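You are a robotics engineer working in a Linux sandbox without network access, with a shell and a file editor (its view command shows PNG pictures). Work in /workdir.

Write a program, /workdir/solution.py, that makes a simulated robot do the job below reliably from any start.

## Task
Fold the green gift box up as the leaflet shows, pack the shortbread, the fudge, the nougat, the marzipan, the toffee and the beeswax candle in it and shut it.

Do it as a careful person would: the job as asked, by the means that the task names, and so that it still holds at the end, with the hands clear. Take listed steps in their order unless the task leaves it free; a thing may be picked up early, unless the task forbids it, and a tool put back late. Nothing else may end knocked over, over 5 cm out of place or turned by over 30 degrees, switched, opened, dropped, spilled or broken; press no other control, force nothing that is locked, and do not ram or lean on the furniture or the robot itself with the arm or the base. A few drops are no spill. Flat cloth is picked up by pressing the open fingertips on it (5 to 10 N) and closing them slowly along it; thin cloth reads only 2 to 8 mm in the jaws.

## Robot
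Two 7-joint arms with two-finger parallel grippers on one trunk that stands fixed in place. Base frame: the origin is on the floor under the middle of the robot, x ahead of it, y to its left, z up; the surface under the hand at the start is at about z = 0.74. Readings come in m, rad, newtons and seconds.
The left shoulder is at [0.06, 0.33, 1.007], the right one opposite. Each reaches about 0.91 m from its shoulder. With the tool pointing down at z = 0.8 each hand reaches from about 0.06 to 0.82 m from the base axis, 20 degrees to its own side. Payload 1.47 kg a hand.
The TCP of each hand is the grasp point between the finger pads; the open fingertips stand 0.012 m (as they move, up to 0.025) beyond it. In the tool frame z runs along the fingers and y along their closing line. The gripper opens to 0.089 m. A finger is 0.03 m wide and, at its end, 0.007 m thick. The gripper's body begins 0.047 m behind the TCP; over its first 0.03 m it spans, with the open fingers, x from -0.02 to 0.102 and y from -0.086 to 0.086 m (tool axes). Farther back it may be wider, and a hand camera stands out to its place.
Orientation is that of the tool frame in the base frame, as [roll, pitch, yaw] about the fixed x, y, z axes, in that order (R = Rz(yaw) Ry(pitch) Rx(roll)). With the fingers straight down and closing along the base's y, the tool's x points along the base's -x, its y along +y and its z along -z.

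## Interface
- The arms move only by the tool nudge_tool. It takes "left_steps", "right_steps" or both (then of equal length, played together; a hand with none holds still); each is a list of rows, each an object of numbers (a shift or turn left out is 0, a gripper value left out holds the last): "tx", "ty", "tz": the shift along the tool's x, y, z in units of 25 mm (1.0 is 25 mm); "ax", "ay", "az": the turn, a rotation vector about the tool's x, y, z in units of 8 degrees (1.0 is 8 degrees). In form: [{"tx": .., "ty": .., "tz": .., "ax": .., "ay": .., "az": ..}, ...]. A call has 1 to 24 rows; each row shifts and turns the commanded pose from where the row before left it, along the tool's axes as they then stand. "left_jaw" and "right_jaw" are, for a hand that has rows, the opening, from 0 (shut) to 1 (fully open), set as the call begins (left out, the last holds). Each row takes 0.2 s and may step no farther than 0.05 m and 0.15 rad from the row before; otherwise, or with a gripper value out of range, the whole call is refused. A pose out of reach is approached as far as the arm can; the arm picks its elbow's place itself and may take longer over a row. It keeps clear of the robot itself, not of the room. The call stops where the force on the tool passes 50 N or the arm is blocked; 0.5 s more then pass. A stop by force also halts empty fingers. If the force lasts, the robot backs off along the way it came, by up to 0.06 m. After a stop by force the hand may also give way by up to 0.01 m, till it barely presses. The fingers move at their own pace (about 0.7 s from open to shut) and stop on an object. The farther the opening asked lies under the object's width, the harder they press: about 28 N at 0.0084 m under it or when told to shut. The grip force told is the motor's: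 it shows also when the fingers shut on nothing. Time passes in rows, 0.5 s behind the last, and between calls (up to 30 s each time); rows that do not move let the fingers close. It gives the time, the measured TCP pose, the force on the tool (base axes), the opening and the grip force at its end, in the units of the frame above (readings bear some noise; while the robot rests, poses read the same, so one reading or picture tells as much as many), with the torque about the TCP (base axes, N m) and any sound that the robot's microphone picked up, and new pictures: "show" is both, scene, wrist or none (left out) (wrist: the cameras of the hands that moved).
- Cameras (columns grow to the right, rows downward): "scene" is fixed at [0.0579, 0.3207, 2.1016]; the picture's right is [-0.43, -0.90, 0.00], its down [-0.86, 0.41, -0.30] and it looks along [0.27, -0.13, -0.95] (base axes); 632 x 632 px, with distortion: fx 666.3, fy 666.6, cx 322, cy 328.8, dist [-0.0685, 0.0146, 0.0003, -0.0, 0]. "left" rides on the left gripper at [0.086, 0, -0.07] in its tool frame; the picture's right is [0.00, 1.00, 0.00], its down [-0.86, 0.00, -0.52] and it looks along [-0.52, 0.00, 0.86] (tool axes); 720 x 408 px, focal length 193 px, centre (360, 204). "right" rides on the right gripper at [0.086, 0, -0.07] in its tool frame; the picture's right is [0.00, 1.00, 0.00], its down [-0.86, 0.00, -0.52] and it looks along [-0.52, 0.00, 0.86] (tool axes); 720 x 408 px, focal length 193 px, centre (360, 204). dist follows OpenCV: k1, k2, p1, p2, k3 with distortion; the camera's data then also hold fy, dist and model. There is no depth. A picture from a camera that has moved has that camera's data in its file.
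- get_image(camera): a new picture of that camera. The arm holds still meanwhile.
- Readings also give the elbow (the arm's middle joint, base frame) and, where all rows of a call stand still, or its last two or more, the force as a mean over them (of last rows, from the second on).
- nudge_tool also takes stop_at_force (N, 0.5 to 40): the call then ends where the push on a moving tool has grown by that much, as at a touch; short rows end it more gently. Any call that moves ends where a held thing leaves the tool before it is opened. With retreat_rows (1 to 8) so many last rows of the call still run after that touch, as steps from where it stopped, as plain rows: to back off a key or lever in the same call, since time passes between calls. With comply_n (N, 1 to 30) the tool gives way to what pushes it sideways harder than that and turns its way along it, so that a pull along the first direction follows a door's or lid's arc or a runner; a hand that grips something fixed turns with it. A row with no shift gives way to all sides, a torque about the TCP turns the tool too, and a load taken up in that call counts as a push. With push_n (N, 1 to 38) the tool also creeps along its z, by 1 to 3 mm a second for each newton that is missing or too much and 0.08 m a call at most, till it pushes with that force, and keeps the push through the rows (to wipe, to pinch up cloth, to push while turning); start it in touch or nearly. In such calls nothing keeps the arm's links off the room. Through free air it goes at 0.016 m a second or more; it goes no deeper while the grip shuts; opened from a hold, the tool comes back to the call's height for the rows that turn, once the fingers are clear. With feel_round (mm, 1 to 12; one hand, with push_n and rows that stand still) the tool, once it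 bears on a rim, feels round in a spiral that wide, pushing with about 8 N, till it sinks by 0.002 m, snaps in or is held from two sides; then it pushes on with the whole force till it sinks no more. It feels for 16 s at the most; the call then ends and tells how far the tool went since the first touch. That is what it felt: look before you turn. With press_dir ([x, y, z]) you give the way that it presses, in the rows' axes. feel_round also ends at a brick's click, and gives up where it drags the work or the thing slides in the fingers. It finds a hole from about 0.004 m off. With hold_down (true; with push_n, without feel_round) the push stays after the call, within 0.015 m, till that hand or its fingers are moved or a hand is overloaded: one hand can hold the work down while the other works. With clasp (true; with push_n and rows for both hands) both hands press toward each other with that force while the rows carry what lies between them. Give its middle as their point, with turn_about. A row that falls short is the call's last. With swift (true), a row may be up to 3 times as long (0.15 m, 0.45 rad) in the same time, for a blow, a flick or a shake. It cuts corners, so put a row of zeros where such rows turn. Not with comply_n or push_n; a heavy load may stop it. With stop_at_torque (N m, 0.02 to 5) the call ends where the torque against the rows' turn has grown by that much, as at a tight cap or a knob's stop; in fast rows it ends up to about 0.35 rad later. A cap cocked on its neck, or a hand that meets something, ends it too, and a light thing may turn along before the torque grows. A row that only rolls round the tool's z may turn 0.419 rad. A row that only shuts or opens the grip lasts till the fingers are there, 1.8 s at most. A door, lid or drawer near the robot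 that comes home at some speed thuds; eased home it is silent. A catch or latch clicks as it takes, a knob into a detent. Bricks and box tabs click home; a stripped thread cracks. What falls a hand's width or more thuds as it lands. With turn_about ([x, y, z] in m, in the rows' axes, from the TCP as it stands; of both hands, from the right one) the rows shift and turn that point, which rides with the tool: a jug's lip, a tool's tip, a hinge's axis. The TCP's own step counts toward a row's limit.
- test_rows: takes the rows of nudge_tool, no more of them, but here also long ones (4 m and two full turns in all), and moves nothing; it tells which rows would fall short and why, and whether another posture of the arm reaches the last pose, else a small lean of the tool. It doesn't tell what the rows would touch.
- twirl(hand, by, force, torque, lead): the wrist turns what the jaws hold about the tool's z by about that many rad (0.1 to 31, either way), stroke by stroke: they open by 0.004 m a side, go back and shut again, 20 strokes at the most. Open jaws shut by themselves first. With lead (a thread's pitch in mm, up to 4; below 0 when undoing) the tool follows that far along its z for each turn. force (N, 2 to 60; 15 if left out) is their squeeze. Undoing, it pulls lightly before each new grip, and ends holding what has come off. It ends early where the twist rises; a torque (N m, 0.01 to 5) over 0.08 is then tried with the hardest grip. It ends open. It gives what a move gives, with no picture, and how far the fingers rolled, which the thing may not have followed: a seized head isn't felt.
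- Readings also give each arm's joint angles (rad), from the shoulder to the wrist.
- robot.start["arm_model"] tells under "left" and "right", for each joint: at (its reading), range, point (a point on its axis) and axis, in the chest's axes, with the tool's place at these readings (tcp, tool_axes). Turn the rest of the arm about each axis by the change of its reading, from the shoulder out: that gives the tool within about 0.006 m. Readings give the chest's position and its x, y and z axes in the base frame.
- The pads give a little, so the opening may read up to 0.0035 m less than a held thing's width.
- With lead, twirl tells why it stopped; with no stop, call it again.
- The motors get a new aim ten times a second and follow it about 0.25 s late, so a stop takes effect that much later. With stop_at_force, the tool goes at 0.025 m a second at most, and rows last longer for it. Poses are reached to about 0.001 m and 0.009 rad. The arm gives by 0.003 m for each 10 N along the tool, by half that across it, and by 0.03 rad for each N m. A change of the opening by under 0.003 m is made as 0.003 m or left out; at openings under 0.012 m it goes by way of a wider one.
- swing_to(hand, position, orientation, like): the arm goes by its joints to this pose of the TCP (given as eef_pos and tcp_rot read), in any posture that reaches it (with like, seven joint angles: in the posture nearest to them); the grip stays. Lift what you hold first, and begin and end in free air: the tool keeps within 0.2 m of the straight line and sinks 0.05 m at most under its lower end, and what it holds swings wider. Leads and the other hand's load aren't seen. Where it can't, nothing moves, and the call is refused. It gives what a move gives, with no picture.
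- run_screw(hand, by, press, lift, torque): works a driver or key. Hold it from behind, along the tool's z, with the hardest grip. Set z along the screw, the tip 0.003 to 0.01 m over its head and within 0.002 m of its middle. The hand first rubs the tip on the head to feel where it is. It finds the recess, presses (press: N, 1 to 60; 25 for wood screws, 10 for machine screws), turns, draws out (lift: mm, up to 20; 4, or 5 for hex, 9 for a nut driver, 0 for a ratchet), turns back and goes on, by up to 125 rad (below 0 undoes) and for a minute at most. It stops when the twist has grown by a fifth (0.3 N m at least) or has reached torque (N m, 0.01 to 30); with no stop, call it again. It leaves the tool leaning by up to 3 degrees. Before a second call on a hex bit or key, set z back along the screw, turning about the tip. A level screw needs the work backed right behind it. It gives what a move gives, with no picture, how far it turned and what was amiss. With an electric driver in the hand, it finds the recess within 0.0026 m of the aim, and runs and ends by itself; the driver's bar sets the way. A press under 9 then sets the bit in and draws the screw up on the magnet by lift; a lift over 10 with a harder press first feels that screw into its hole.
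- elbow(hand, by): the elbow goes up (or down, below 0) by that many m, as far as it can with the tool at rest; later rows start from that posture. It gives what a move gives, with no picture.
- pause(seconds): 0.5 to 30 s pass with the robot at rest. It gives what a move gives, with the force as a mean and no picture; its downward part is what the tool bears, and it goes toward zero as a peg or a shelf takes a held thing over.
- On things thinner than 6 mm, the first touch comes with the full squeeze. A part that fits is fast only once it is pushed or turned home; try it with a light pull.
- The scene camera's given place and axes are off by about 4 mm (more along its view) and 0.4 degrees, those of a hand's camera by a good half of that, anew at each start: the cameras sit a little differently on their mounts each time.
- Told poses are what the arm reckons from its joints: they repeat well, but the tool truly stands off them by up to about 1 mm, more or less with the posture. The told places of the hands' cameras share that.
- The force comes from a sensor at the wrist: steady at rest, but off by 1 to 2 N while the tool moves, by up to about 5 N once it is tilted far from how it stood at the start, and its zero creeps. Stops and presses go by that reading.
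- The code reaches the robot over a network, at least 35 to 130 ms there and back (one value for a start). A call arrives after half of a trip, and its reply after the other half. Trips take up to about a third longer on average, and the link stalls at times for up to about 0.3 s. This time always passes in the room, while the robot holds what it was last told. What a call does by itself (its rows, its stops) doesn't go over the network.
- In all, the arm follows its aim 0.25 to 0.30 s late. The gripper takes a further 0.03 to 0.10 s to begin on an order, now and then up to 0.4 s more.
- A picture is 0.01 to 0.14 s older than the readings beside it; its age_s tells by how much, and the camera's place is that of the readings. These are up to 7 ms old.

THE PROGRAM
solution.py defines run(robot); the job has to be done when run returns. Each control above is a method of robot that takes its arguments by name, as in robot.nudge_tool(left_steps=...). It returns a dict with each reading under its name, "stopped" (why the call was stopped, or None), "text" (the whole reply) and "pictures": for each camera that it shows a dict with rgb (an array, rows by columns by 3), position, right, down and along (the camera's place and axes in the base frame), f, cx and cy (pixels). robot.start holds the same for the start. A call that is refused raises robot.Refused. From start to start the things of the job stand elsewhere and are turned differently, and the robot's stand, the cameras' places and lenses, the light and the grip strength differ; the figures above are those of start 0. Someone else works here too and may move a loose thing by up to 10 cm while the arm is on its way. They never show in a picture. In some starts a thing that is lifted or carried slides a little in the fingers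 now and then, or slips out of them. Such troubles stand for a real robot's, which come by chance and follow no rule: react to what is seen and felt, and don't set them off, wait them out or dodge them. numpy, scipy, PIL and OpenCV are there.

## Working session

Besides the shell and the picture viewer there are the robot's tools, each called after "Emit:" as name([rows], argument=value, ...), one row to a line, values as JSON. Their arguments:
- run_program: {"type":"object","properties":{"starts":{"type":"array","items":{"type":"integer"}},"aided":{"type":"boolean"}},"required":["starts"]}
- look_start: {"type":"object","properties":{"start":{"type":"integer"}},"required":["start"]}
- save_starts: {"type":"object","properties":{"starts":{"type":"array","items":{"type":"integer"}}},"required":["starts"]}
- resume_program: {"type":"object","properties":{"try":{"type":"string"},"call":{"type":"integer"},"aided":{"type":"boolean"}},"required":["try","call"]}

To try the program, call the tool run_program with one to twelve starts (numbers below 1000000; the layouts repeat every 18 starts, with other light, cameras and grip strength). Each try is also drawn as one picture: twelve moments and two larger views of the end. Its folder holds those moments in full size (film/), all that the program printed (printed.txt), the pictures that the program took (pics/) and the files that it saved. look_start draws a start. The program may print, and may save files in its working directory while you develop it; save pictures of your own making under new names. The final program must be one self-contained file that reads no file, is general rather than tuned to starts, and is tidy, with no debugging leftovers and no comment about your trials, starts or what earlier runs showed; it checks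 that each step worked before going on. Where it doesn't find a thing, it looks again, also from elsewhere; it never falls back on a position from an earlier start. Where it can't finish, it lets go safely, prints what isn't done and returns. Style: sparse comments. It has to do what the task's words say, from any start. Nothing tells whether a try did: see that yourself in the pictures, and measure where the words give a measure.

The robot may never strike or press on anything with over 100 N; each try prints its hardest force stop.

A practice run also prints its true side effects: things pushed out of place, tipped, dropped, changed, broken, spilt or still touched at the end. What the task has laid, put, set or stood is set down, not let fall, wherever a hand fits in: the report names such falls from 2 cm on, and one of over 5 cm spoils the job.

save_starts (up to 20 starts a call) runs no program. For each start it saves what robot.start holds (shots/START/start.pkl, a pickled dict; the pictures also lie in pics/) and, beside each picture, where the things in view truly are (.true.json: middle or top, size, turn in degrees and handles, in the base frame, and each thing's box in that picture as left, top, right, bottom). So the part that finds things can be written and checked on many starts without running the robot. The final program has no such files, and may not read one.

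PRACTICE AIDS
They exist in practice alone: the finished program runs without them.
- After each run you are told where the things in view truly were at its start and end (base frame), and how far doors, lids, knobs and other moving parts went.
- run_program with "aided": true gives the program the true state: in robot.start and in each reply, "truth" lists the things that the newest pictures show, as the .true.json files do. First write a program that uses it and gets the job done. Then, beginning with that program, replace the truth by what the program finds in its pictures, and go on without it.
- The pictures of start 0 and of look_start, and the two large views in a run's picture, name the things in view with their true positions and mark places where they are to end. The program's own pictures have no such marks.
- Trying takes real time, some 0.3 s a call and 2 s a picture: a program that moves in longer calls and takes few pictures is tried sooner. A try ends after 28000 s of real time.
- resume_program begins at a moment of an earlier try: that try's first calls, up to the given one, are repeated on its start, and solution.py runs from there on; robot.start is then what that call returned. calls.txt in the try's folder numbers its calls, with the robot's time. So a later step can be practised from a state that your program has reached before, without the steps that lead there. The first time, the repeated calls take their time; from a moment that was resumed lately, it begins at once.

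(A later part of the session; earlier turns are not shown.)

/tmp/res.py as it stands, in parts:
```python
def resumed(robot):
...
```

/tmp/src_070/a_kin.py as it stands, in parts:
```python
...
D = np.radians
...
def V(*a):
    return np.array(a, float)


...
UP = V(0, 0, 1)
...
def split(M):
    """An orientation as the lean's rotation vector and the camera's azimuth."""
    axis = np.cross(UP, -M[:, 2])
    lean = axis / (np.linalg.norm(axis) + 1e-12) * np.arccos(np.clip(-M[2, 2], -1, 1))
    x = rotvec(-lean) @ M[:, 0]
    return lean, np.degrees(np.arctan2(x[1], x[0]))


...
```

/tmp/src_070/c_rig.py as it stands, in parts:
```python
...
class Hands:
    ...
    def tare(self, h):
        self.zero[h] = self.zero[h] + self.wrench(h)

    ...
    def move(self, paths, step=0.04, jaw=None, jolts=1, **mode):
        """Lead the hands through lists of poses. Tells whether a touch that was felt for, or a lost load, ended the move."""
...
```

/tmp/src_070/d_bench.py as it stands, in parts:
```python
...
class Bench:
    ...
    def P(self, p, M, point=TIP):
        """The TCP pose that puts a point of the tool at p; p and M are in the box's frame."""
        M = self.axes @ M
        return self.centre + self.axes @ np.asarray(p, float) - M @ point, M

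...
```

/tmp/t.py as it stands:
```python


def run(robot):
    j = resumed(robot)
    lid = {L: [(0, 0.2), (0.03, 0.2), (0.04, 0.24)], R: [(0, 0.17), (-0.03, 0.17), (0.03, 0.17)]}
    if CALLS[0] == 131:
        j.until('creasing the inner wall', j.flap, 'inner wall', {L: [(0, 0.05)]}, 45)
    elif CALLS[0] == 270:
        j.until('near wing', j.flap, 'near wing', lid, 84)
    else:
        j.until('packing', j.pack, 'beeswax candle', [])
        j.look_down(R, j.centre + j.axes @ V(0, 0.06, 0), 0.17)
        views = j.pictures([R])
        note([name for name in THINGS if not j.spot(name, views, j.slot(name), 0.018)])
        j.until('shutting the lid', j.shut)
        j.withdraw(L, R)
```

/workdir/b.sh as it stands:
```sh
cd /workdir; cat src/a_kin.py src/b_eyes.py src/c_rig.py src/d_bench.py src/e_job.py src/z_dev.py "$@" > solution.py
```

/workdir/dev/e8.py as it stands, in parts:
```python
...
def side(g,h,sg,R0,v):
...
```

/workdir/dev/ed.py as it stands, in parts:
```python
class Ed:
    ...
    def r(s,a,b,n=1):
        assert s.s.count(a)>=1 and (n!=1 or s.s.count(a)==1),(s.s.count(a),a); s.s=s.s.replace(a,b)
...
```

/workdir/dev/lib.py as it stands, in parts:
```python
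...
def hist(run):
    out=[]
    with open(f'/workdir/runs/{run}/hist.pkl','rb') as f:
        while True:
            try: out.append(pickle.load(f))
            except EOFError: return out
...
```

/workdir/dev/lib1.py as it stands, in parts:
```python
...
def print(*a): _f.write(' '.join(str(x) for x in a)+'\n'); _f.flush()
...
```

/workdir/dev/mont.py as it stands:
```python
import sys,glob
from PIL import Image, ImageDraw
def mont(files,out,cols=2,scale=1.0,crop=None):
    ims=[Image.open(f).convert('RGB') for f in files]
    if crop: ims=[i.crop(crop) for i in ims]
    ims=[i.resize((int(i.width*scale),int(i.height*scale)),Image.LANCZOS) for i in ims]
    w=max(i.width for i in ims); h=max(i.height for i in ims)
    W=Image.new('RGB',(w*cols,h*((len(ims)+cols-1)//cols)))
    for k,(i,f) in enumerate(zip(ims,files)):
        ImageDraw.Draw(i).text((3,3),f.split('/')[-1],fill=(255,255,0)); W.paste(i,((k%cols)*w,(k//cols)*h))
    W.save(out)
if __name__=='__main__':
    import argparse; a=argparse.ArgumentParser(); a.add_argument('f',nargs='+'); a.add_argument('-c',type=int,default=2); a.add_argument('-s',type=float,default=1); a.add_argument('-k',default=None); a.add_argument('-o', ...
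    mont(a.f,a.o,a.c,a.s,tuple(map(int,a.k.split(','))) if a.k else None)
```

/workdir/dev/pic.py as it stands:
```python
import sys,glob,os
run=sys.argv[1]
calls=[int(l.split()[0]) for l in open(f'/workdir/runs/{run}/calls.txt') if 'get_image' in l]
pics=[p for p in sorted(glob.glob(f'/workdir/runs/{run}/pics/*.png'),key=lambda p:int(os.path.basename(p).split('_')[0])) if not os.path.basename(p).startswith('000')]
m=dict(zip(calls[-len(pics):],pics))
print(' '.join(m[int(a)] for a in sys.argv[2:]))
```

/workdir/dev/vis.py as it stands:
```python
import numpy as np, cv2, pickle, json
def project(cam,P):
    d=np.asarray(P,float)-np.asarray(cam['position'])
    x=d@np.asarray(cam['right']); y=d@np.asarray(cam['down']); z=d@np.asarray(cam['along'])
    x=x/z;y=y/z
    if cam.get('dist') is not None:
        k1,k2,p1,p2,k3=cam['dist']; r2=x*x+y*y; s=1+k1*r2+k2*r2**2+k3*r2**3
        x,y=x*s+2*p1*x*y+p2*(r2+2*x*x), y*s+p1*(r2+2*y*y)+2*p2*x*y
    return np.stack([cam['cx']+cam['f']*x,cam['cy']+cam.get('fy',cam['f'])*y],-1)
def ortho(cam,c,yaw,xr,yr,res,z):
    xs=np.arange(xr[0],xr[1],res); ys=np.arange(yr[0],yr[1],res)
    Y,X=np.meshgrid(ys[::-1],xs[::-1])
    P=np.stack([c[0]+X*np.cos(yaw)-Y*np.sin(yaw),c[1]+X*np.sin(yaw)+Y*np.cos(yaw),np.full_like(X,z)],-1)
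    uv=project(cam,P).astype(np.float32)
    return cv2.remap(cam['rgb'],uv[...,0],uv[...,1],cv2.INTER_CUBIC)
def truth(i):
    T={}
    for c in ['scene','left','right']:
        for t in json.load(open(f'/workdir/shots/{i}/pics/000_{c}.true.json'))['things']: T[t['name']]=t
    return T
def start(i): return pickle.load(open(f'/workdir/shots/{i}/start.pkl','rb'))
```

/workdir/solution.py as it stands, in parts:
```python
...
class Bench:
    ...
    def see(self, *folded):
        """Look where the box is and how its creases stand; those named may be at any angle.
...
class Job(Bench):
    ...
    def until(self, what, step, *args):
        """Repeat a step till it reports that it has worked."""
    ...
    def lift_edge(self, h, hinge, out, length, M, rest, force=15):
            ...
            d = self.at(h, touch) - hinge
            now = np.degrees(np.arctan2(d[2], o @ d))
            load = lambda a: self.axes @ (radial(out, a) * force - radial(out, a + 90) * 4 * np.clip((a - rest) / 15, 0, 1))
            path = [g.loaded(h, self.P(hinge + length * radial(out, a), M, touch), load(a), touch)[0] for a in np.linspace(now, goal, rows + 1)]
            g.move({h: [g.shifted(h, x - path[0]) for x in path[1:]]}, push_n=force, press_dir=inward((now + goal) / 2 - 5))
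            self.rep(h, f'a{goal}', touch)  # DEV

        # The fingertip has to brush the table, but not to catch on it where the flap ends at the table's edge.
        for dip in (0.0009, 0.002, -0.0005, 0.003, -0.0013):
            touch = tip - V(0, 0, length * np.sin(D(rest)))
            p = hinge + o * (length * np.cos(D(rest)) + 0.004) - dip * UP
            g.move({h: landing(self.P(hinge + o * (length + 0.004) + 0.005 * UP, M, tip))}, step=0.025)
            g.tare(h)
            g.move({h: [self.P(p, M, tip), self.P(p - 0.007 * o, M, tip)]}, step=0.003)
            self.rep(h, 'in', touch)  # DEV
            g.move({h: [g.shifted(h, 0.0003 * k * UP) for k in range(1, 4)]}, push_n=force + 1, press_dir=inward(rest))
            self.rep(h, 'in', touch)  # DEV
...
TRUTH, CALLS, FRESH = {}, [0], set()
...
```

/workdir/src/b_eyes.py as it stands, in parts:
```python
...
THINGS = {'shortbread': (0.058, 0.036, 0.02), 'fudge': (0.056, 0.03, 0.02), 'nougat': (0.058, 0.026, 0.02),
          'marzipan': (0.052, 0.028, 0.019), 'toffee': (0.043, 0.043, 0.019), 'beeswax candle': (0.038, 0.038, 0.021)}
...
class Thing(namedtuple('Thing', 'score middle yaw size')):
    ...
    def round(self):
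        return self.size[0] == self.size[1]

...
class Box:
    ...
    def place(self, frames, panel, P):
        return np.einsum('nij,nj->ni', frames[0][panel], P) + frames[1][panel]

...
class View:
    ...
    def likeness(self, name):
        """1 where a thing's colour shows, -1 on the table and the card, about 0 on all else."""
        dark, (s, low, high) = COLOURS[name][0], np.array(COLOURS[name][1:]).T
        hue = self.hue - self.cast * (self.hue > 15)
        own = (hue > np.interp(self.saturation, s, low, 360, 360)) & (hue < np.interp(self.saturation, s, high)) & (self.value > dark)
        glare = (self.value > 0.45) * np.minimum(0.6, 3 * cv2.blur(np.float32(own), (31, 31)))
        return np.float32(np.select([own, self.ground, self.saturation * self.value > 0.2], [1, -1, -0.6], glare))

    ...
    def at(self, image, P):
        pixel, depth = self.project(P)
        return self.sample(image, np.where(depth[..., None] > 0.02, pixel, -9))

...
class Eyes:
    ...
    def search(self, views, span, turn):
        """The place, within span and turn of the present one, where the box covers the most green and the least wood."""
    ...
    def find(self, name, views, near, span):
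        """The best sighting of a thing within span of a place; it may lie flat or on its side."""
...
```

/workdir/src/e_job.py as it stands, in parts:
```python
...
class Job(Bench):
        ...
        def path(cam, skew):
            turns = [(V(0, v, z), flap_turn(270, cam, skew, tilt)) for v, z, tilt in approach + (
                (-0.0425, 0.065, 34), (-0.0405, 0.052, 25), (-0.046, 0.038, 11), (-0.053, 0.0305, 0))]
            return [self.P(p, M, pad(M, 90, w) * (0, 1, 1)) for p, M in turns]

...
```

Emit:
resume_program(try="070_start214", call=533)

```text
start 214: the program ran to its end; ended at 1462 s after 190 calls; force stops 0; side effects: toffee was let fall 2 cm into its place; picture: runs/077_start214/film.png
truly, at the start (base frame, m): green gift box middle [0.551, 0.208, 0.741], turned 0.0 degrees; shortbread middle [0.464, -0.029, 0.75], turned 80.0 degrees; green gift box inside top [0.551, 0.21, 0.743], turned 0.0 degrees; fudge middle [0.589, -0.153, 0.75], turned 135.0 degrees; nougat middle [0.405, -0.154, 0.75], turned 107.0 degrees; marzipan middle [0.493, -0.173, 0.749], turned 4.0 degrees; toffee middle [0.613, -0.02, 0.749], turned -144.0 degrees; beeswax candle middle [0.538, 0.0, 0.75], turned -54.0 degrees; green gift box left side middle [0.431, 0.207, 0.741], turned to -0.0 degrees (shut 90.0, open 0.0); green gift box left front ear middle [0.432, 0.105, 0.741], turned to -0.0 degrees (shut 90.0, open 0.0); green gift box left back ear middle [0.43, 0.308, 0.741], turned to 0.0 degrees (shut 90.0, open 0.0); orange flat plug middle [0.513, -0.281, 0.745], turned -96.0 degrees; green gift box front wall middle [0.552, 0.107, 0.741], turned to -0.0 degrees (shut 90.0, open 0.0); orange charging lead middle [0.413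, -0.294, 0.742]; green gift box wall top middle [0.552, 0.08, 0.741], turned to -0.0 degrees (shut 90.0, open 0.0); orange round plug middle [0.509, -0.327, 0.746], turned -96.0 degrees
truly, at the end (base frame, m): green gift box middle [0.555, -0.09, 0.741], turned 0.0 degrees; shortbread middle [0.427, -0.148, 0.75], turned 0.0 degrees; green gift box inside top [0.555, -0.089, 0.743], turned 0.0 degrees; fudge middle [0.523, -0.047, 0.753], turned 90.0 degrees; nougat middle [0.572, -0.052, 0.753], turned 84.0 degrees; marzipan middle [0.519, -0.106, 0.752], turned -100.0 degrees; toffee middle [0.473, -0.089, 0.764], turned 94.0 degrees; beeswax candle middle [0.61, -0.106, 0.761], turned 103.0 degrees; orange charging lead middle [0.413, -0.294, 0.742]; red charging lead middle [0.403, -0.394, 0.742]; orange flat plug middle [0.513, -0.281, 0.745], turned -96.0 degrees; green gift box left side middle [0.458, -0.09, 0.766], turned to 89.0 degrees (shut 90.0, open 0.0); orange round plug middle [0.509, -0.327, 0.746], turned -96.0 degrees; green gift box wall top middle [0.555, -0.164, 0.79], turned to 86.2 degrees (shut 90.0, open 0.0); green gift box front wall middle [0.555, -0.167, 0.766], turned to 89.4 degrees (shut 90.0, open 0.0); green gift box inner wall middle [0.555, -0.16, 0.766], turned to 93.0 degrees (shut 90.0, open 0.0)
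truly, parts that move: green gift box left side turns from 90 (shut) to 0 (open) degrees: -0 at the start, -0 to 89.2 on the way, 89 at the end; green gift box left front ear turns from 90 (shut) to 0 (open) degrees: -0 at the start, -0 to 89.6 on the way, 89.6 at the end; green gift box left back ear turns from 90 (shut) to 0 (open) degrees: 0 at the start, 0 to 91 on the way, 90.5 at the end; green gift box front wall turns from 90 (shut) to 0 (open) degrees: -0 at the start, -0 to 90.5 on the way, 89.4 at the end; green gift box wall top turns from 90 (shut) to 0 (open) degrees: -0 at the start, -0 to 86.9 on the way, 86.2 at the end; green gift box lid turns from 90 (shut) to 0 (open) degrees: 0 at the start, -0.8 to 42.9 on the way, 18.5 at the end; green gift box right lid wing turns from 90 (shut) to 0 (open) degrees: 93.7 at the start, 93.5 to 93.7 on the way, 93.5 at the end; green gift box back wall turns from 90 (shut) to 0 (open) degrees: 38.3 at the start, 33.7 to 90.6 on the way, 37.6 at the end
```

```bash
cd /workdir; cat runs/075_start214/log.txt | cut -c1-140; grep -v see runs/076_start214/log.txt | cut -c1-140;  cut -c1-150 runs/077_start214/log.txt | grep -v "^arrange\|^straighten" | head -120
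```

```text
resumed 131 219.2
STEP creasing the inner wall ('inner wall',)
arrange right score 1.00 cost 0.00 0.15 moves 2 hold (0, 0.05, 0.003) 90.0 [-25.   0.   0.]
#136 see () t=227.1 agree=[204.  39.] d=[-1.2 -1.2  0.3] ns=80 nfe=88 nbe=87 fs=77 ffe=83 fbe=87
#138 hold t=231.0 l p=[ 1.  49.2  2.3] F=[ 0.8 -0.2 28.9]  
#140 see () t=231.0 agree=[128.  51.] d=[ 0.2 -0.3 -0. ] ns=80 nfe=88 nbe=87 fs=77 ffe=83 fbe=85
#142 room t=236.0 r p=[  -1.4 -189.7    5.6] F=[-0.1  0.3  0. ]  
#144 in t=239.1 r p=[  -0.5 -177.3    0.4] F=[-0.1 -3.   4.2]  
#145 in t=240.4 r p=[  -0.2 -176.1    0.3] F=[ -3.4 -13.7   5. ]  
#146 a42 t=242.9 r p=[   0.7 -165.8   26.7] F=[ -1.9 -15.1   5. ]  
#147 a72 t=244.2 r p=[   0.5 -138.8   45.8] F=[ 1.7 -6.1 10.8]  
#150 over t=250.9 r p=[   1.4 -111.5   22.8] F=[ 0.5 -4.5  1.6]  
#154 see ('inner wall',) t=254.6 agree=[155.  39.] d=[-0.2  3.   0.1] wt=6 iw=66 ns=80 nfe=84 nbe=88 fs=77 ffe=81 fbe=85
resumed 270 447.8
STEP near wing ('near wing',)
arrange right score 1.00 cost 0.20 0.15 moves 2 hold (0.04, 0.24, 0.003) 90.0 [-25.   0.   0.]
#277 hold t=459.4 l p=[ 41.8 239.2   2.2] F=[ 0.5 -0.7 28.8]  
#281 in t=463.1 r p=[-134.3  204.9   -0.9] F=[-6.3 -2.2  1.1]  
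#282 in t=464.4 r p=[-133.5  205.1   -1.1] F=[-13.4  -6.1   2.4]  
#283 a42 t=466.1 r p=[-103.9  203.3   17.9] F=[ 0.   0.2 -0.1]  
#286 in t=471.6 r p=[-135.1  204.3   -0.9] F=[-3.7 -1.2  1.1]  
#287 in t=472.9 r p=[-134.2  204.3   -1.1] F=[-13.2  -6.9   3.7]  
#288 a42 t=474.7 r p=[-107.5  202.8   24.8] F=[ 3.8 -1.6  4.1]  
#291 in t=479.8 r p=[-135.3  203.1    0.2] F=[-2.4  0.1 -0.4]  
#292 in t=481.1 r p=[-134.4  203.1    0. ] F=[-14.2  -5.8   2. ]  
#293 a42 t=482.8 r p=[-111.6  201.5   18.3] F=[-0.3  0.1 -0.3]  
#296 in t=488.1 r p=[-134.9  204.6   -0.5] F=[-3.4 -1.2  0.3]  
#297 in t=489.4 r p=[-133.8  205.1   -1. ] F=[-13.1  -6.1   3.4]  
#298 a42 t=491.1 r p=[-109.1  201.1   22. ] F=[-0.2 -0.1  0. ]  
#301 in t=496.4 r p=[-135.8  206.3    0.5] F=[-0.2  0.3 -0.5]  
#302 in t=497.8 r p=[-133.6  206.1   -0.2] F=[-13.1  -5.7   3.4]  
#303 a42 t=499.5 r p=[-133.5  206.2   -0. ] F=[-19.4   1.  -15.2]  
#306 over t=506.2 r p=[-82.8 218.3  23.6] F=[-0.1 -0.1 -0.3]  
#307 squash t=509.1 r p=[-55.1 217.5  15.4] F=[-0.1  0.   0.1]  
RETRY None
arrange right score 1.00 cost 0.20 0.00 moves 1 hold (0.04, 0.24, 0.003) 90.0 [-25.   0.   0.]
resync [ 1.6 -2.3  1.3] [-0.002  0.001 -0.003]
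#315 hold t=519.3 l p=[ 41.4 238.9   2. ] F=[ 2.2 -0.3 27.5]  
#317 in t=522.9 r p=[-135.8  205.7   -0.1] F=[-7.6 -4.2  3.3]  
#318 in t=524.3 r p=[-134.9  205.6   -0. ] F=[-14.1  -6.5   4.8]  
#319 a42 t=526.6 r p=[-125.1  206.4   15.8] F=[-16.5  -3.5   1.6]  
#320 a72 t=527.9 r p=[-102.2  206.6   38.5] F=[-9.4 -2.9 14.3]  
#323 over t=534.4 r p=[-83.1 221.1  24.7] F=[-4.6 -1.   2.3]  
#324 squash t=537.3 r p=[-54.5 219.4  15.9] F=[-0.8  0.3  2.6]  
resumed 533 915.1
STEP packing ('beeswax candle',)
#537 spot2 candle 0.70 local [   1.4 -117.8    0. ] 176.0 SIDE
#539 spot1 candle 0.68 local [   4.5 -117.2    0. ] 0
resync [-0.5 -0.7 -1.9] [-0.004  0.002 -0.004]
#543 spot1 candle 0.71 local [  -1.8 -110.4    0. ] 0
   | stops so far: 1
   stopped: stopped in row 2 (right hand): the force on the tool changed by as much as was asked; the commanded pose now lies on the row's line, as fa
RETRY None
#549 spot2 candle 0.70 local [   1.5 -116.8    0. ] 174.0 SIDE
#551 spot1 candle 0.68 local [   5.5 -117.3    0. ] 0
#554 spot1 candle 0.69 local [   2.1 -110.9    0. ] 0
   | stops so far: 1
   stopped: stopped in row 2 (right hand): the force on the tool changed by as much as was asked; the commanded pose now lies on the row's line, as fa
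RETRY None
#560 spot2 candle 0.70 local [   1.5 -116.8    0. ] 174.0 SIDE
#562 spot1 candle 0.73 local [   1.3 -118.8    0. ] 0.0 SIDE
   | stops so far: 1
   stopped: stopped in row 3 (right hand): the force on the tool changed by as much as was asked; the commanded pose now lies on the row's line, as fa
RETRY None
#567 spot2 candle 0.79 local [   1.5 -116.8    0. ] 0.0 SIDE
#569 spot1 candle 0.80 local [   1.3 -118.8    0. ] 176.0 SIDE
#571 spot1 candle 0.72 local [  -1.6 -117.5    0. ] 176.0 SIDE
#573 grip 0.021 0.0207 18.6 t=997.8 r p=[  -0.8 -118.2    6.1] F=[ 0.1 -0.4  0.2]  
#577 see () t=1002.7 agree=[95. 39.] d=[29.6 -6.1  0.9] base=0 fw=90 wt=88 iw=92 bw=39 tuck=37 ns=90 nfe=90 nbe=89 nwg=96 fs=90 ffe=90 fbe=87 fwg=101
#579 set 0.0207 18.2 t=1009.6 r p=[ 53.7 -33.2   9.2] F=[-0.9 -0.1  2.7]  
#582 spot1 candle 0.70 local [ 50.8 -37.7   3. ] 0
RETRY None
#586 spot2 candle 0.73 local [ 58.7 -30.5   0. ] 0
#589 spot1 shortbread 0.16 local [-33.2  49.8   3. ] 92.0
#589 spot1 fudge 0.29 local [-19.7  60.9   3. ] 0.0
#589 spot1 nougat 0.31 local [26.  20.2  3. ] 2.0
#589 spot1 marzipan 0.15 local [-21.9 -27.9   3. ] 10.0
#589 spot1 toffee 0.12 local [-38.6 -25.4   3. ] 0
#589 spot1 candle 0.81 local [ 52.3 -33.9   3. ] 96.0 SIDE
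['shortbread', 'fudge', 'nougat', 'marzipan', 'toffee', 'beeswax candle']
STEP shutting the lid ()
#594 see () t=1038.6 agree=[129.  74.] d=[-0.8  1.6 -0.1] base=-0 fw=90 wt=88 iw=92 bw=39 tuck=39 ns=90 nfe=90 nbe=89 nwg=95 fs=90 ffe=90 fbe=87 fwg=9
#598 see ['base', 'front wall', 'wall top', 'inner wall', 'back wall', 'lid', 'tuck', 'near side', 'near front ear', 'near back ear', 'near wing', 'fa
RETRY the box has moved or sprung open
#602 see ('back wall', 'lid', 'tuck') t=1054.7 agree=[278.  26.] d=[-0.2 -0.  -0. ] base=2 fw=94 wt=88 iw=92 bw=36 lid=-0 tuck=-1 ns=95 nfe=90 nbe=90 
#606 see () t=1063.0 agree=[228.  34.] d=[ 0.6 -0.1 -0. ] base=1 fw=94 wt=88 iw=92 bw=36 lid=-1 tuck=-1 ns=95 nfe=90 nbe=89 nwg=83 fs=90 ffe=90 fbe=88
#608 hold t=1066.6 r p=[ -0.6 -98.   38.4] F=[0.6 0.3 6.7]  
#609 hold t=1067.5 r p=[ -0.5 -98.   38.1] F=[-0.3 -0.3 11.1]  
#611 see () t=1067.5 agree=[159.  56.] d=[0.4 0.6 0.1] base=1 fw=94 wt=88 iw=92 bw=37 lid=-2 tuck=-0 ns=95 nfe=90 nbe=89 nwg=82 fs=90 ffe=90 fbe=88 fw
#614 pushed t=1078.3 l p=[ 1.8 44.2 69.8] F=[0.3 2.  4.7]  
#615 cradle t=1079.8 l p=[ 3.9 37.6 62. ] F=[-1.8  4.6 14.5]  
#616 outside t=1082.8 r p=[  -0.2 -120.4   83.2] F=[-0.1 -0.1 -0.2]  
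#617 tucked t=1086.2 r p=[  1.6 -80.7  55.7] F=[ 0.3 -5.9  1.7]  
#618 down t=1087.9 l p=[ 6.2 39.  48.4] F=[-1.5  7.1 20.9]  
#620 home t=1094.6 r p=[  6.  -64.2  63.4] F=[ -9.5 -13.9  20.2]  
#625 see ('back wall', 'lid', 'tuck') t=1101.9 agree=[154.   7.] d=[  4.8 -36.4   0.4] base=1 fw=64 wt=47 iw=70 bw=80 lid=28 tuck=0 ns=92 nfe=90 nbe=9
#629 see ['base', 'front wall', 'wall top', 'inner wall', 'back wall', 'lid', 'tuck', 'near side', 'near front ear', 'near back ear', 'near wing', 'fa
RETRY None
#633 see () t=1140.4 agree=[205.  34.] d=[ 0.9 -0.9 -0.3] base=1 fw=94 wt=88 iw=92 bw=45 lid=25 tuck=-7 ns=95 nfe=90 nbe=89 nwg=82 fs=90 ffe=90 fbe=88
#635 hold t=1143.9 r p=[ -1.  -98.2  37.6] F=[0.5 0.2 6.8]  
#636 hold t=1144.9 r p=[ -1.1 -98.4  37.4] F=[ 0.2 -0.2 10.1]  
#638 see () t=1144.9 agree=[142.  27.] d=[ 2.3 -0.3  0.7] base=1 fw=94 wt=88 iw=92 bw=44 lid=26 tuck=-6 ns=95 nfe=90 nbe=89 nwg=82 fs=90 ffe=90 fbe=88
#640 pushed t=1152.2 l p=[ 2.5 43.8 72.2] F=[-0.2  2.6  8.9]  
#641 cradle t=1153.8 l p=[ 5.3 39.7 65.2] F=[-3.9  8.4 20.9]  
#642 outside t=1157.5 r p=[   0.2 -120.1   83.2] F=[ 0.   0.  -0.1]  
#643 tucked t=1160.8 r p=[  0.7 -79.6  54.5] F=[-0.1 -3.9  1.3]  
#644 down t=1163.0 l p=[ 7.2 42.9 48.1] F=[-2.6 11.9 20.7]  
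#646 home t=1169.8 r p=[  6.2 -65.6  62.6] F=[ -9.3 -13.9  20.1]  
#651 see ('back wall', 'lid', 'tuck') t=1177.1 agree=[155.   6.] d=[  1.9 -35.6  -0.5] base=1 fw=64 wt=47 iw=70 bw=80 lid=28 tuck=0 ns=91 nfe=90 nbe=9
#655 see ['base', 'front wall', 'wall top', 'inner wall', 'back wall', 'lid', 'tuck', 'near side', 'near front ear', 'near back ear', 'near wing', 'fa
RETRY None
#659 see () t=1213.0 agree=[213.  48.] d=[ 1.2 -0.9 -0.2] base=1 fw=94 wt=88 iw=92 bw=44 lid=26 tuck=-7 ns=95 nfe=90 nbe=89 nwg=82 fs=90 ffe=90 fbe=89
#661 hold t=1216.5 r p=[ -1.1 -98.6  37.7] F=[0.3 0.1 6.9]  
#662 hold t=1217.4 r p=[ -1.2 -98.5  37.5] F=[ 0.6 -0.4  9.8]  
#664 see () t=1217.4 agree=[151.  26.] d=[2.1 0.3 0.7] base=1 fw=94 wt=88 iw=92 bw=44 lid=26 tuck=-6 ns=95 nfe=90 nbe=89 nwg=81 fs=90 ffe=90 fbe=89 fw
#666 pushed t=1224.7 l p=[ 2.7 43.5 72.2] F=[-0.5  3.1  8.3]  
#667 cradle t=1226.2 l p=[ 5.4 38.5 66.7] F=[-3.   7.7 20.7]  
#668 outside t=1229.9 r p=[  -0.3 -120.5   83.2] F=[-0.3  0.   0.2]  
#669 tucked t=1233.2 r p=[  0.8 -79.7  55.1] F=[ 0.5 -3.5  1.3]  
#670 down t=1235.4 l p=[ 7.4 41.5 49.2] F=[-2.1 12.  20.5]  
#672 home t=1242.1 r p=[  0.5 -60.7  48.1] F=[0.  0.2 0.3]  
#677 see ('back wall', 'lid', 'tuck') t=1249.4 agree=[86. 74.] d=[  2.7 -94.2  -4.4] base=2 fw=94 wt=88 iw=92 bw=89 lid=91 tuck=87 ns=95 nfe=90 nbe=90
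#682 see ['base', 'front wall', 'wall top', 'inner wall', 'back wall', 'lid', 'tuck', 'near side', 'near front ear', 'near back ear', 'near wing', 'fa
#686 see ['base', 'front wall', 'wall top', 'inner wall', 'back wall', 'lid', 'tuck', 'near side', 'near front ear', 'near back ear', 'near wing', 'fa
#690 see ['base', 'front wall', 'wall top', 'inner wall', 'back wall', 'lid', 'tuck', 'near side', 'near front ear', 'near back ear', 'near wing', 'fa
RETRY None
resync [1.3 1.1 1.4] [ 0.005 -0.005 -0.001]
#695 see () t=1344.8 agree=[135.  75.] d=[ -7.5 -35.3  -2.9] base=-1 fw=86 wt=26 iw=92 bw=91 lid=88 tuck=87 ns=95 nfe=90 nbe=90 nwg=86 fs=90 ffe=90 fb
resync [-1.  -1.3 -1.5] [-0.003  0.004  0.001]
#700 see ['base', 'front wall', 'wall top', 'inner wall', 'back wall', 'lid', 'tuck', 'near side', 'near front ear', 'near back ear', 'near wing', 'fa
RETRY the box has moved or sprung open
#704 see ('back wall', 'lid', 'tuck') t=1381.0 agree=[199.  77.] d=[ 0.2 -4.6 -0.1] base=-3 fw=56 wt=50 iw=72 bw=61 lid=5 tuck=-6 ns=89 nfe=90 nbe=90 
#708 see ['base', 'front wall', 'wall top', 'inner wall', 'back wall', 'lid', 'tuck', 'near side', 'near front ear', 'near back ear', 'near wing', 'fa
#712 see () t=1416.6 agree=[159.  62.] d=[  0.9 -12.3  -0.2] base=-2 fw=86 wt=28 iw=92 bw=104 lid=74 tuck=86 ns=98 nfe=90 nbe=96 nwg=87 fs=92 ffe=90 f
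RETRY the box has moved or sprung open
#716 see ('back wall', 'lid', 'tuck') t=1422.6 agree=[162.  77.] d=[-1.   3.8  0.2] base=-4 fw=61 wt=49 iw=70 bw=105 lid=73 tuck=86 ns=97 nfe=90 nbe=9
#720 see ['base', 'front wall', 'wall top', 'inner wall', 'back wall', 'lid', 'tuck', 'near side', 'near front ear', 'near back ear', 'near wing', 'fa
```

View /workdir/runs/077_start214/film.png

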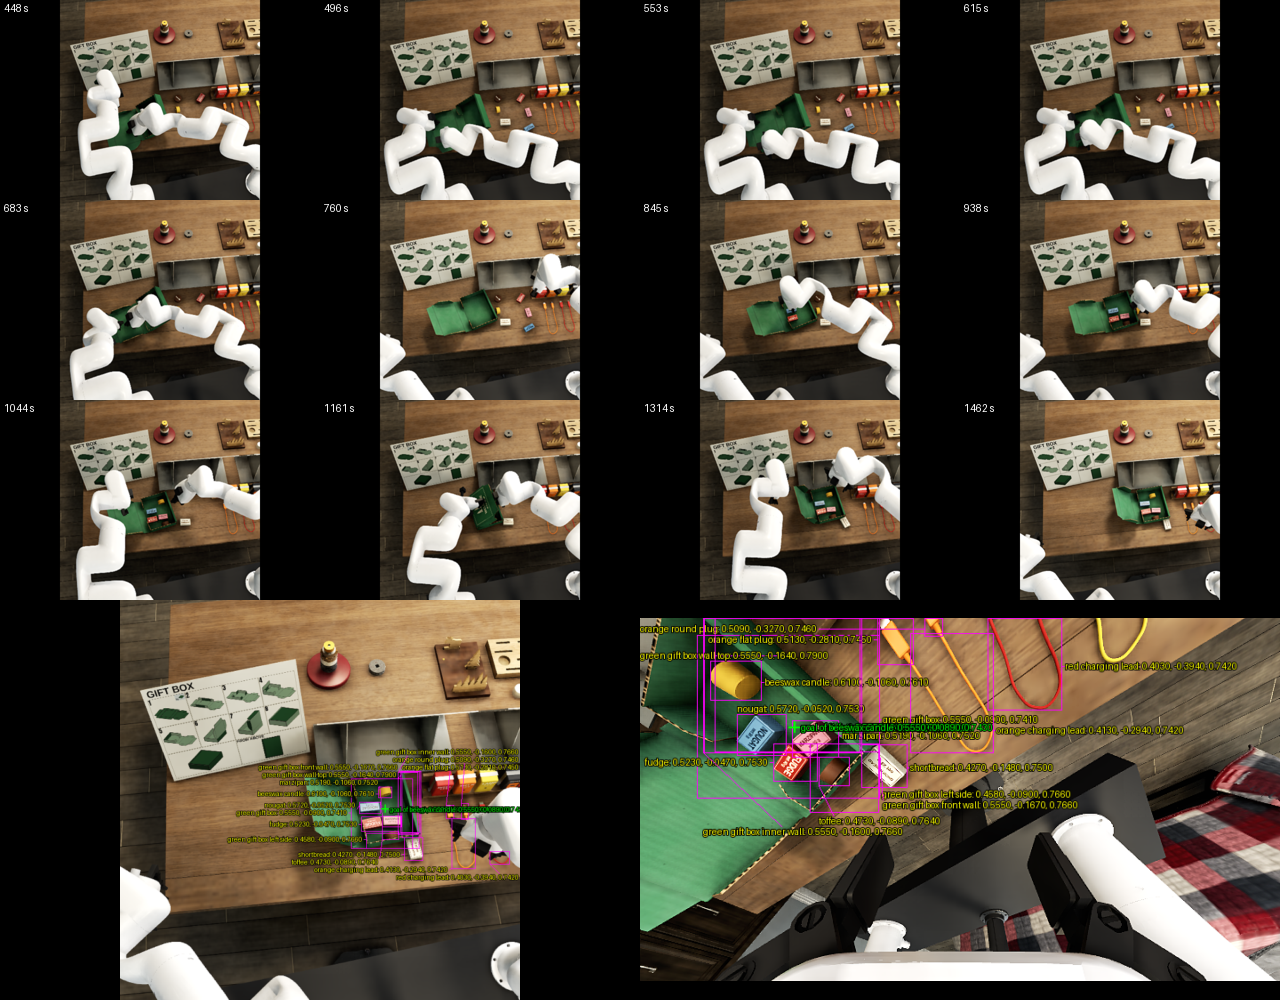

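```bash
cd /workdir; cat > /tmp/lift2.py <<'EOF'
import sys,re,collections; sys.path.insert(0,'dev')
from lib import *
S=collections.defaultdict(list)
LEN={'side':.049,'wing':.04,'wall':.05,'tuck':.041}
for f in sorted(glob.glob('runs/05[2678]*_start*/log.txt')+glob.glob('runs/070*_start*/log.txt')):
    run=f.split('/')[1]; name=None; H=hist(run); C={r[1]:r for r in H if r[0]=='call'}
    Ls=open(f).read().split('\n'); k=0
    for i,l in enumerate(Ls):
        if l.startswith('STEP'):
            m=re.search(r"\('(.*)',\)",l); name=m.group(1) if m else None; k=0
        if l.startswith('RETRY'): k=0
        if ' a42 ' in l and name and ' in ' in Ls[i-2]:
            ok=any(' a72 ' in x for x in Ls[i+1:i+3])
            g=lambda l,t:[float(x) for x in re.search(t+r'=\[(.*?)\]',l).group(1).split()]
            n=int(Ls[i-2].split()[0][1:]); h=L if Ls[i-2].split()[3]=='l' else R
            off=LEN[name[-4:]]*np.sin(D(3))*1000*(k>0)
            z1=g(Ls[i-2],'p')[2]-off; z2=g(Ls[i-1],'p')[2]-off
            z0=z1+(C[n-1][4][h+'_eef_pos'][2]-C[n][4][h+'_eef_pos'][2])*1000
            S[name].append((k,ok,z0,z1,z2,g(Ls[i-2],'F')[2],g(Ls[i-1],'F')[2],run)); k+=1
for n,v in S.items():
    for first in (True,False):
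        for ok in (True,False):
            a=np.array([r[2:7] for r in v if (r[0]==0)==first and r[1]==ok and r[7]!='070_start214'])
            if len(a): print(n,'first' if first else 'later',ok,len(a),'mean',a.mean(0).round(2),'sd',a.std(0).round(2))
for n in('near side','far side'):
    print(n,' '.join(f"{r[4]:.1f}{'+' if r[1] else '-'}{'*'*(r[0]>0)}" for r in sorted(S[n],key=lambda r:r[4])))
    print(n,'Fz',' '.join(f"{r[6]:.1f}{'+' if r[1] else '-'}{'*'*(r[0]>0)}" for r in sorted(S[n],key=lambda r:r[6])))
EOF
python /tmp/lift2.py
```

```text
near side first True 38 mean [5.39 0.45 0.21 2.49 3.04] sd [1.23 1.23 1.18 1.58 2.22]
near side first False 26 mean [5.42 0.68 0.27 2.95 4.  ] sd [0.8  0.23 0.23 0.91 1.46]
near side later True 24 mean [4.96 0.62 0.33 4.68 6.13] sd [0.63 0.22 0.22 1.14 1.45]
near side later False 7 mean [ 4.85 -0.04 -0.38  3.97  4.59] sd [0.52 1.51 1.42 1.82 1.15]
far side first True 40 mean [ 5.47  0.95  3.72  1.3  -0.32] sd [0.7  0.63 0.59 1.27 0.36]
far side first False 22 mean [ 5.29  0.79  3.29  1.25 -0.22] sd [0.67 0.25 0.74 1.36 0.37]
far side later True 19 mean [4.99 0.64 2.   3.82 0.08] sd [0.56 0.18 0.85 0.73 0.38]
far side later False 10 mean [4.77 0.73 1.99 3.76 0.07] sd [0.55 0.18 0.89 0.53 0.61]
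inner wall first True 59 mean [5.59 0.75 0.4  3.   4.75] sd [0.75 0.45 0.48 1.13 1.17]
far wing first True 59 mean [ 5.37  0.78  4.33  1.16 -0.4 ] sd [0.54 0.19 0.52 1.19 0.37]
near wing first True 59 mean [ 5.62  0.37 -0.12  1.92  3.36] sd [0.61 0.64 0.84 1.4  1.71]
tuck first True 59 mean [4.72 0.74 0.65 4.36 1.12] sd [0.64 0.17 0.37 1.71 1.1 ]
near side -3.8-* -2.1+ -1.9+ -1.7+ -1.4+ -1.1+ -0.9+ -0.9+ -0.9+ -0.7+ -0.4-* -0.3- -0.3+* -0.2- -0.1+ -0.1- -0.1+* -0.1+* 0.0- 0.0- 0.0-* 0.0-* 0.0+* 0.1- 0.1- 0.1- 0.1- 0.1+* 0.1+* 0.2+ 0.2+ 0.2+ 0.2+ 0.2- 0.2+ 0.2+ 0.2- 0.2+ 0.2- 0.2- 0.2+ 0.2- 0.2+* 0.2+* 0.2-* 0.2+* 0.2+* 0.2+* 0.3+ 0.3+ 0.3+ 0.3- 0.3- 0.3+* 0.4- 0.4- 0.4+ 0.4+ 0.4+ 0.4- 0.4+ 0.4- 0.4- 0.4+* 0.4+* 0.4+* 0.4+* 0.4+* 0.4+* 0.5+ 0.5- 0.5- 0.5+ 0.5+ 0.5- 0.5+ 0.5+* 0.5+* 0.5+* 0.5+* 0.5+* 0.5-* 0.5+* 0.6- 0.6+ 0.6- 0.6-* 0.6+* 0.7+ 0.7- 0.7+ 0.7+ 0.8+ 1.0+ 1.7+ 2.9+ 4.5+
near side Fz -0.5+ -0.4+ 0.1+ 0.2+ 0.2+ 0.3+ 0.5+ 0.9+ 1.0+ 1.1+ 1.5+ 1.7+ 1.7+ 1.7+ 1.7- 1.7+ 2.0- 2.1- 2.1- 2.2+ 2.2+ 2.2- 2.3+ 2.6+ 2.6- 2.7+ 2.8- 2.8- 2.8- 3.0- 3.1-* 3.2+ 3.3-* 3.5+ 3.6-* 3.7- 3.7+ 3.8+* 4.0+* 4.0- 4.0- 4.1- 4.1- 4.2- 4.2+* 4.3+ 4.4+ 4.5+ 4.5- 4.6+* 4.6+ 4.6+ 4.6- 4.8+ 4.8+* 4.9+ 5.0- 5.0+* 5.0- 5.1-* 5.1+ 5.1+* 5.2+* 5.2-* 5.4+* 5.5- 5.5+* 5.5-* 5.5+ 5.6- 5.7+* 5.8+* 5.8- 5.9- 5.9+ 6.0+ 6.1- 6.1+* 6.1- 6.3- 6.3-* 6.3+* 6.3+ 6.3+* 6.4+ 6.8+* 6.9+* 6.9+* 7.0+ 7.0+* 7.2+ 7.3+* 7.4+* 8.0+* 8.1+* 8.2+* 9.6+*
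far side 0.6-* 0.6+* 0.8+* 0.8+* 0.8-* 0.9+* 0.9-* 1.0+* 1.2+* 1.6+* 1.6+* 1.7-* 2.0+* 2.1-* 2.2- 2.2-* 2.3+* 2.3-* 2.4- 2.4+* 2.5+* 2.5+* 2.5+* 2.6- 2.6- 2.6+* 2.6-* 2.7- 2.7+ 2.7+ 2.8- 2.8- 2.8+* 2.9+ 2.9+ 2.9- 2.9+ 2.9- 2.9+* 3.0- 3.0- 3.0+ 3.0+ 3.0+ 3.0-* 3.1+ 3.1+ 3.1- 3.1- 3.1+ 3.1+* 3.2+ 3.2- 3.3+ 3.3+* 3.3-* 3.4- 3.4+ 3.4+ 3.6+ 3.7- 3.7+ 3.7+ 3.7+ 3.7+ 3.8+ 3.8+ 3.8+ 3.8- 3.8+ 3.8+ 3.8+ 3.8+ 3.9+ 3.9- 4.0+ 4.0+ 4.0+ 4.1+ 4.1+ 4.2+ 4.2- 4.2+ 4.3- 4.4+ 4.5+ 4.5+ 4.6- 4.9+ 4.9+ 5.1- 5.2+
far side Fz -1.1+ -0.9+ -0.8- -0.7- -0.7+ -0.7+ -0.7+ -0.7+ -0.7- -0.7+ -0.7+ -0.7- -0.7+ -0.7- -0.6+ -0.6+ -0.6+ -0.6+* -0.6- -0.6+ -0.6+ -0.5+ -0.5+ -0.5- -0.5+* -0.4+* -0.4+ -0.4-* -0.4+* -0.4-* -0.4+ -0.4+ -0.3+ -0.3-* -0.3+ -0.3- -0.3+ -0.3- -0.3-* -0.3- -0.3+ -0.2- -0.2- -0.2+* -0.2- -0.2+* -0.2+ -0.2+* -0.2+ -0.2-* -0.2+ -0.2+ -0.2+ -0.1- -0.1-* -0.1+ -0.1+ -0.1+ -0.1+ 0.0+* 0.0+* 0.0+ 0.0- 0.0- 0.0- 0.0-* 0.1- 0.1+ 0.1-* 0.1+ 0.2+ 0.2+* 0.2+* 0.2- 0.2+ 0.3+* 0.3+ 0.3- 0.3+ 0.3- 0.3+* 0.3+ 0.4+ 0.4+* 0.5+* 0.5- 0.5+* 0.5+* 0.6-* 0.6+* 0.6+* 1.7-*
```

```bash
cd /workdir; python - <<'EOF'
import sys; sys.path.insert(0,'dev')
from ed import Ed
with Ed('b_eyes') as e:
    e.r('''    def find(self, name, views, near, span):
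        """The best sighting of a thing within span of a place; it may lie flat or on its side."""
''','''    def find(self, name, views, near, span, likely):
        """The best sighting of a thing within span of a place. It may lie flat or on its side; in doubt, with the likely size."""
''')
    e.r("""        for size in ((length, width, height), (length, height, width)):
""","""        for size in (likely, (likely[0], likely[2], likely[1])):
""")
    e.r("""        (length, width, height), found = THINGS[name], []
        proofs = [(view, view.likeness(name)) for view in views]
""","""        proofs, found = [(view, view.likeness(name)) for view in views], []
""")
with Ed('d_bench') as e:
    e.r("self.centre - V(0, 0.24, 0), 0.36)","self.centre - V(0, 0.24, 0), 0.36, THINGS[name])")
with Ed('e_job') as e:
    e.r("views, expected.middle, span)","views, expected.middle, span, expected.size)")
    e.r("""            p = hinge + o * (length * np.cos(D(rest)) + 0.004) - dip * UP
""","")
    e.r("""            g.tare(h)
            g.move({h: [self.P(p, M, tip), self.P(p - 0.007 * o""","""            g.tare(h)
            p = hinge + o * (length * np.cos(D(rest)) + 0.004) - (dip + np.clip(self.at(h, tip)[2] - 0.0053, -0.004, 0.001)) * UP
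            g.move({h: [self.P(p, M, tip), self.P(p - 0.007 * o""")
EOF
grep -n "\.find(" src/*.py dev/fake.py; sed -n '/def find(self/,/return found/p' src/b_eyes.py; sh b.sh /tmp/res.py /tmp/t.py
```

```text
src/d_bench.py:132:            thing = self.eyes.find(name, views, self.centre - V(0, 0.24, 0), 0.36, THINGS[name])
src/e_job.py:371:        thing = self.eyes.find(name, views, expected.middle, span, expected.size)
    def find(self, name, views, near, span, likely):
        """The best sighting of a thing within span of a place. It may lie flat or on its side; in doubt, with the likely size."""
        proofs, found = [(view, view.likeness(name)) for view in views], []
        for size in (likely, (likely[0], likely[2], likely[1])):
            thing = self.match(size, proofs, near, span, 0.001 if span < 0.06 else 0.003)
            found.append(thing if span < 0.06 else self.match(size, proofs, thing.middle, 0.008, 0.001))
        return found[1] if found[1].score > max(0.7, found[0].score + 0.04) else found[0]
```

Emit:
resume_program(try="070_start214", call=270)

```text
start 214: the program ran to its end; ended at 486 s after 24 calls; force stops 0; side effects: gift box lid is still touched; picture: runs/078_start214/film.png
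truly, at the start (base frame, m): green gift box middle [0.551, 0.208, 0.741], turned 0.0 degrees; shortbread middle [0.464, -0.029, 0.75], turned 80.0 degrees; green gift box inside top [0.551, 0.21, 0.743], turned 0.0 degrees; fudge middle [0.589, -0.153, 0.75], turned 135.0 degrees; nougat middle [0.405, -0.154, 0.75], turned 107.0 degrees; marzipan middle [0.493, -0.173, 0.749], turned 4.0 degrees; toffee middle [0.613, -0.02, 0.749], turned -144.0 degrees; beeswax candle middle [0.538, 0.0, 0.75], turned -54.0 degrees; green gift box left side middle [0.431, 0.207, 0.741], turned to -0.0 degrees (shut 90.0, open 0.0); green gift box left front ear middle [0.432, 0.105, 0.741], turned to -0.0 degrees (shut 90.0, open 0.0); green gift box left back ear middle [0.43, 0.308, 0.741], turned to 0.0 degrees (shut 90.0, open 0.0); orange flat plug middle [0.513, -0.281, 0.745], turned -96.0 degrees; green gift box front wall middle [0.552, 0.107, 0.741], turned to -0.0 degrees (shut 90.0, open 0.0); orange charging lead middle [0.413, -0.294, 0.742]; green gift box wall top middle [0.552, 0.08, 0.741], turned to -0.0 degrees (shut 90.0, open 0.0); orange round plug middle [0.509, -0.327, 0.746], turned -96.0 degrees
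truly, at the end (base frame, m): green gift box middle [0.517, 0.134, 0.789], turned 6.0 degrees; shortbread middle [0.464, -0.029, 0.75], turned 80.0 degrees; green gift box inside top [0.517, 0.137, 0.789], turned 6.0 degrees; fudge middle [0.589, -0.153, 0.75], turned 135.0 degrees; nougat middle [0.405, -0.154, 0.75], turned 107.0 degrees; marzipan middle [0.493, -0.173, 0.749], turned 4.0 degrees; toffee middle [0.613, -0.02, 0.749], turned -144.0 degrees; beeswax candle middle [0.543, -0.002, 0.758], turned -5.0 degrees; green gift box lid middle [0.497, 0.313, 0.741], turned to 0.0 degrees (shut 90.0, open 0.0); green gift box right lid wing middle [0.587, 0.326, 0.76], turned to 93.6 degrees (shut 90.0, open 0.0); green gift box lid flap middle [0.487, 0.404, 0.741], turned to 0.1 degrees (shut 90.0, open 0.0); green gift box left lid wing middle [0.407, 0.306, 0.76], turned to 96.1 degrees (shut 90.0, open 0.0); green gift box back wall middle [0.507, 0.218, 0.742], turned to 38.3 degrees (shut 90.0, open 0.0); green gift box right back ear middle [0.578, 0.215, 0.763], turned to 89.3 degrees (shut 90.0, open 0.0); green gift box left back ear middle [0.439, 0.199, 0.763], turned to 89.2 degrees (shut 90.0, open 0.0); green gift box left side middle [0.419, 0.139, 0.808], turned to 89.1 degrees (shut 90.0, open 0.0)
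truly, parts that move: green gift box left side turns from 90 (shut) to 0 (open) degrees: -0 at the start, -0 to 89.1 on the way, 89.1 at the end; green gift box left front ear turns from 90 (shut) to 0 (open) degrees: -0 at the start, -0 to -0 on the way, -0 at the end; green gift box left back ear turns from 90 (shut) to 0 (open) degrees: 0 at the start, 0 to 89.2 on the way, 89.2 at the end; green gift box front wall turns from 90 (shut) to 0 (open) degrees: -0 at the start, -0 to 89.4 on the way, 89.4 at the end; green gift box wall top turns from 90 (shut) to 0 (open) degrees: -0 at the start, -0 to 86.9 on the way, 86.9 at the end; green gift box lid turns from 90 (shut) to 0 (open) degrees: 0 at the start, 0 to 0 on the way, 0 at the end; green gift box right lid wing turns from 90 (shut) to 0 (open) degrees: 93.7 at the start, 93.6 to 93.7 on the way, 93.6 at the end; green gift box back wall turns from 90 (shut) to 0 (open) degrees: 38.3 at the start, 38.3 to 38.3 on the way, 38.3 at the end
```

```bash
cd /workdir; d=$(ls -d runs/*_start214 | tail -1); echo $d; grep -v "see ()" $d/log.txt | cut -c1-140; python dev/mont.py $(python dev/pic.py 077_start214 536 537 539 543) -c 2 -s 0.9
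```

```text
runs/078_start214
resumed 270 447.8
STEP near wing ('near wing',)
arrange right score 1.00 cost 0.20 0.15 moves 2 hold (0.04, 0.24, 0.003) 90.0 [-25.   0.   0.]
resync [ 2.1 -1.  -0.4] [0.003 0.002 0.004]
#278 hold t=460.4 l p=[ 39.7 240.3   2.3] F=[ 0.9  0.1 26.6]  
#279 hold t=461.3 l p=[ 39.7 240.3   2.2] F=[ 0.3  0.5 32. ]  
#283 in t=465.1 r p=[-134.   205.2   -0.2] F=[-5.9 -2.9  2.7]  
#284 in t=466.4 r p=[-129.1  206.3    1. ] F=[-9.7 -3.   3.6]  
#285 a42 t=468.6 r p=[-124.7  206.5   15.5] F=[-16.9  -2.6   2.2]  
#286 a72 t=469.9 r p=[-99.3 206.7  39.6] F=[-7.6 -0.6 13.1]  
#289 over t=477.0 r p=[-78.8 221.1  23.4] F=[-4.5 -0.6  1.5]  
#290 squash t=479.9 r p=[-50.7 219.8  14.3] F=[-1.2  1.1  2.5]  
#294 see ('near wing',) t=485.7 agree=[178.  21.] d=[1.9 0.5 0.2] base=40 fw=90 wt=88 iw=92 bw=0 ns=90 nfe=90 nbe=88 nwg=97 fs=90 ffe=90 fbeTraceback (most recent call last):
  File "/workdir/dev/pic.py", line 6, in <module>
    print(' '.join(m[int(a)] for a in sys.argv[2:]))
          ~~~~~~~~^^^^^^^^^^^^^^^^^^^^^^^^^^^^^^^^^
  File "/workdir/dev/pic.py", line 6, in <genexpr>
    print(' '.join(m[int(a)] for a in sys.argv[2:]))
                   ~^^^^^^^^
KeyError: 536
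usage: mont.py [-h] [-c C] [-s S] [-k K] [-o O] f [f ...]
mont.py: error: the following arguments are required: f
```

View /workdir/pics/m.png

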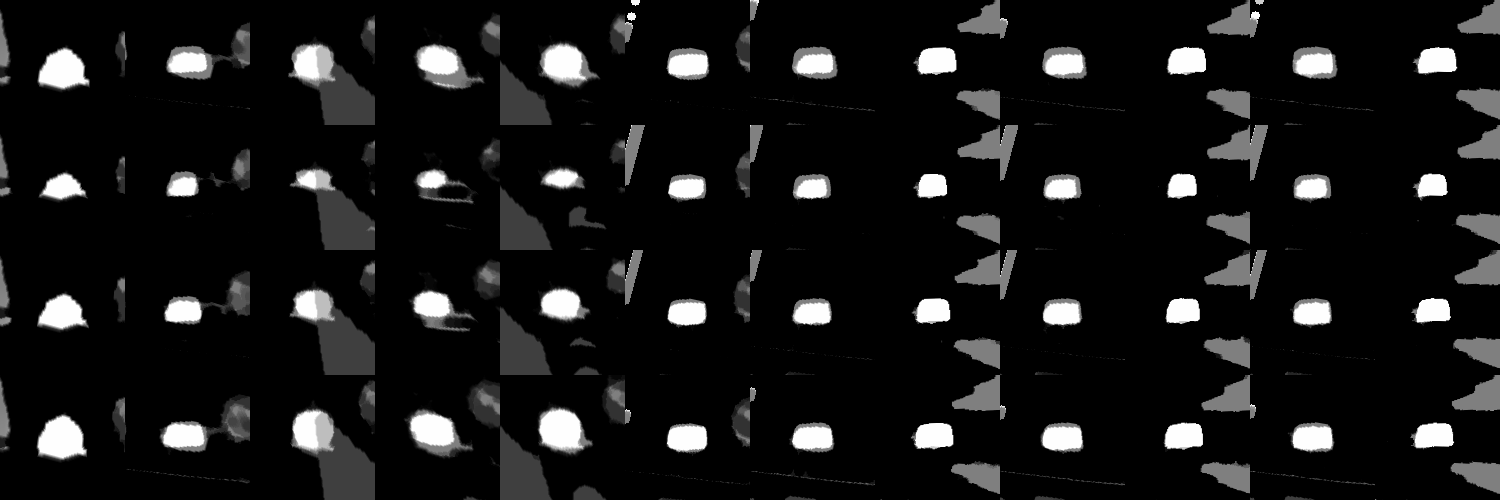

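```bash
cd /workdir; cat > /tmp/t.py <<'EOF'


def run(robot):
    j = resumed(robot)
    lid = {L: [(0, 0.2), (0.03, 0.2), (0.04, 0.24)], R: [(0, 0.17), (-0.03, 0.17), (0.03, 0.17)]}
    if CALLS[0] == 270:
        j.until('near wing', j.flap, 'near wing', lid, 84)
    else:
        j.see('tuck')
        j.until('packing', j.pack, 'beeswax candle', [])
EOF
sh b.sh /tmp/res.py /tmp/t.py; sed -i 's/for dip in (0.0009, 0.002, -0.0005, 0.003, -0.0013)/for dip in (0.003, -0.0013, -0.0005)/' solution.py; grep -n "for dip" solution.py
```

```text
1192:        for dip in (0.003, -0.0013, -0.0005):
```

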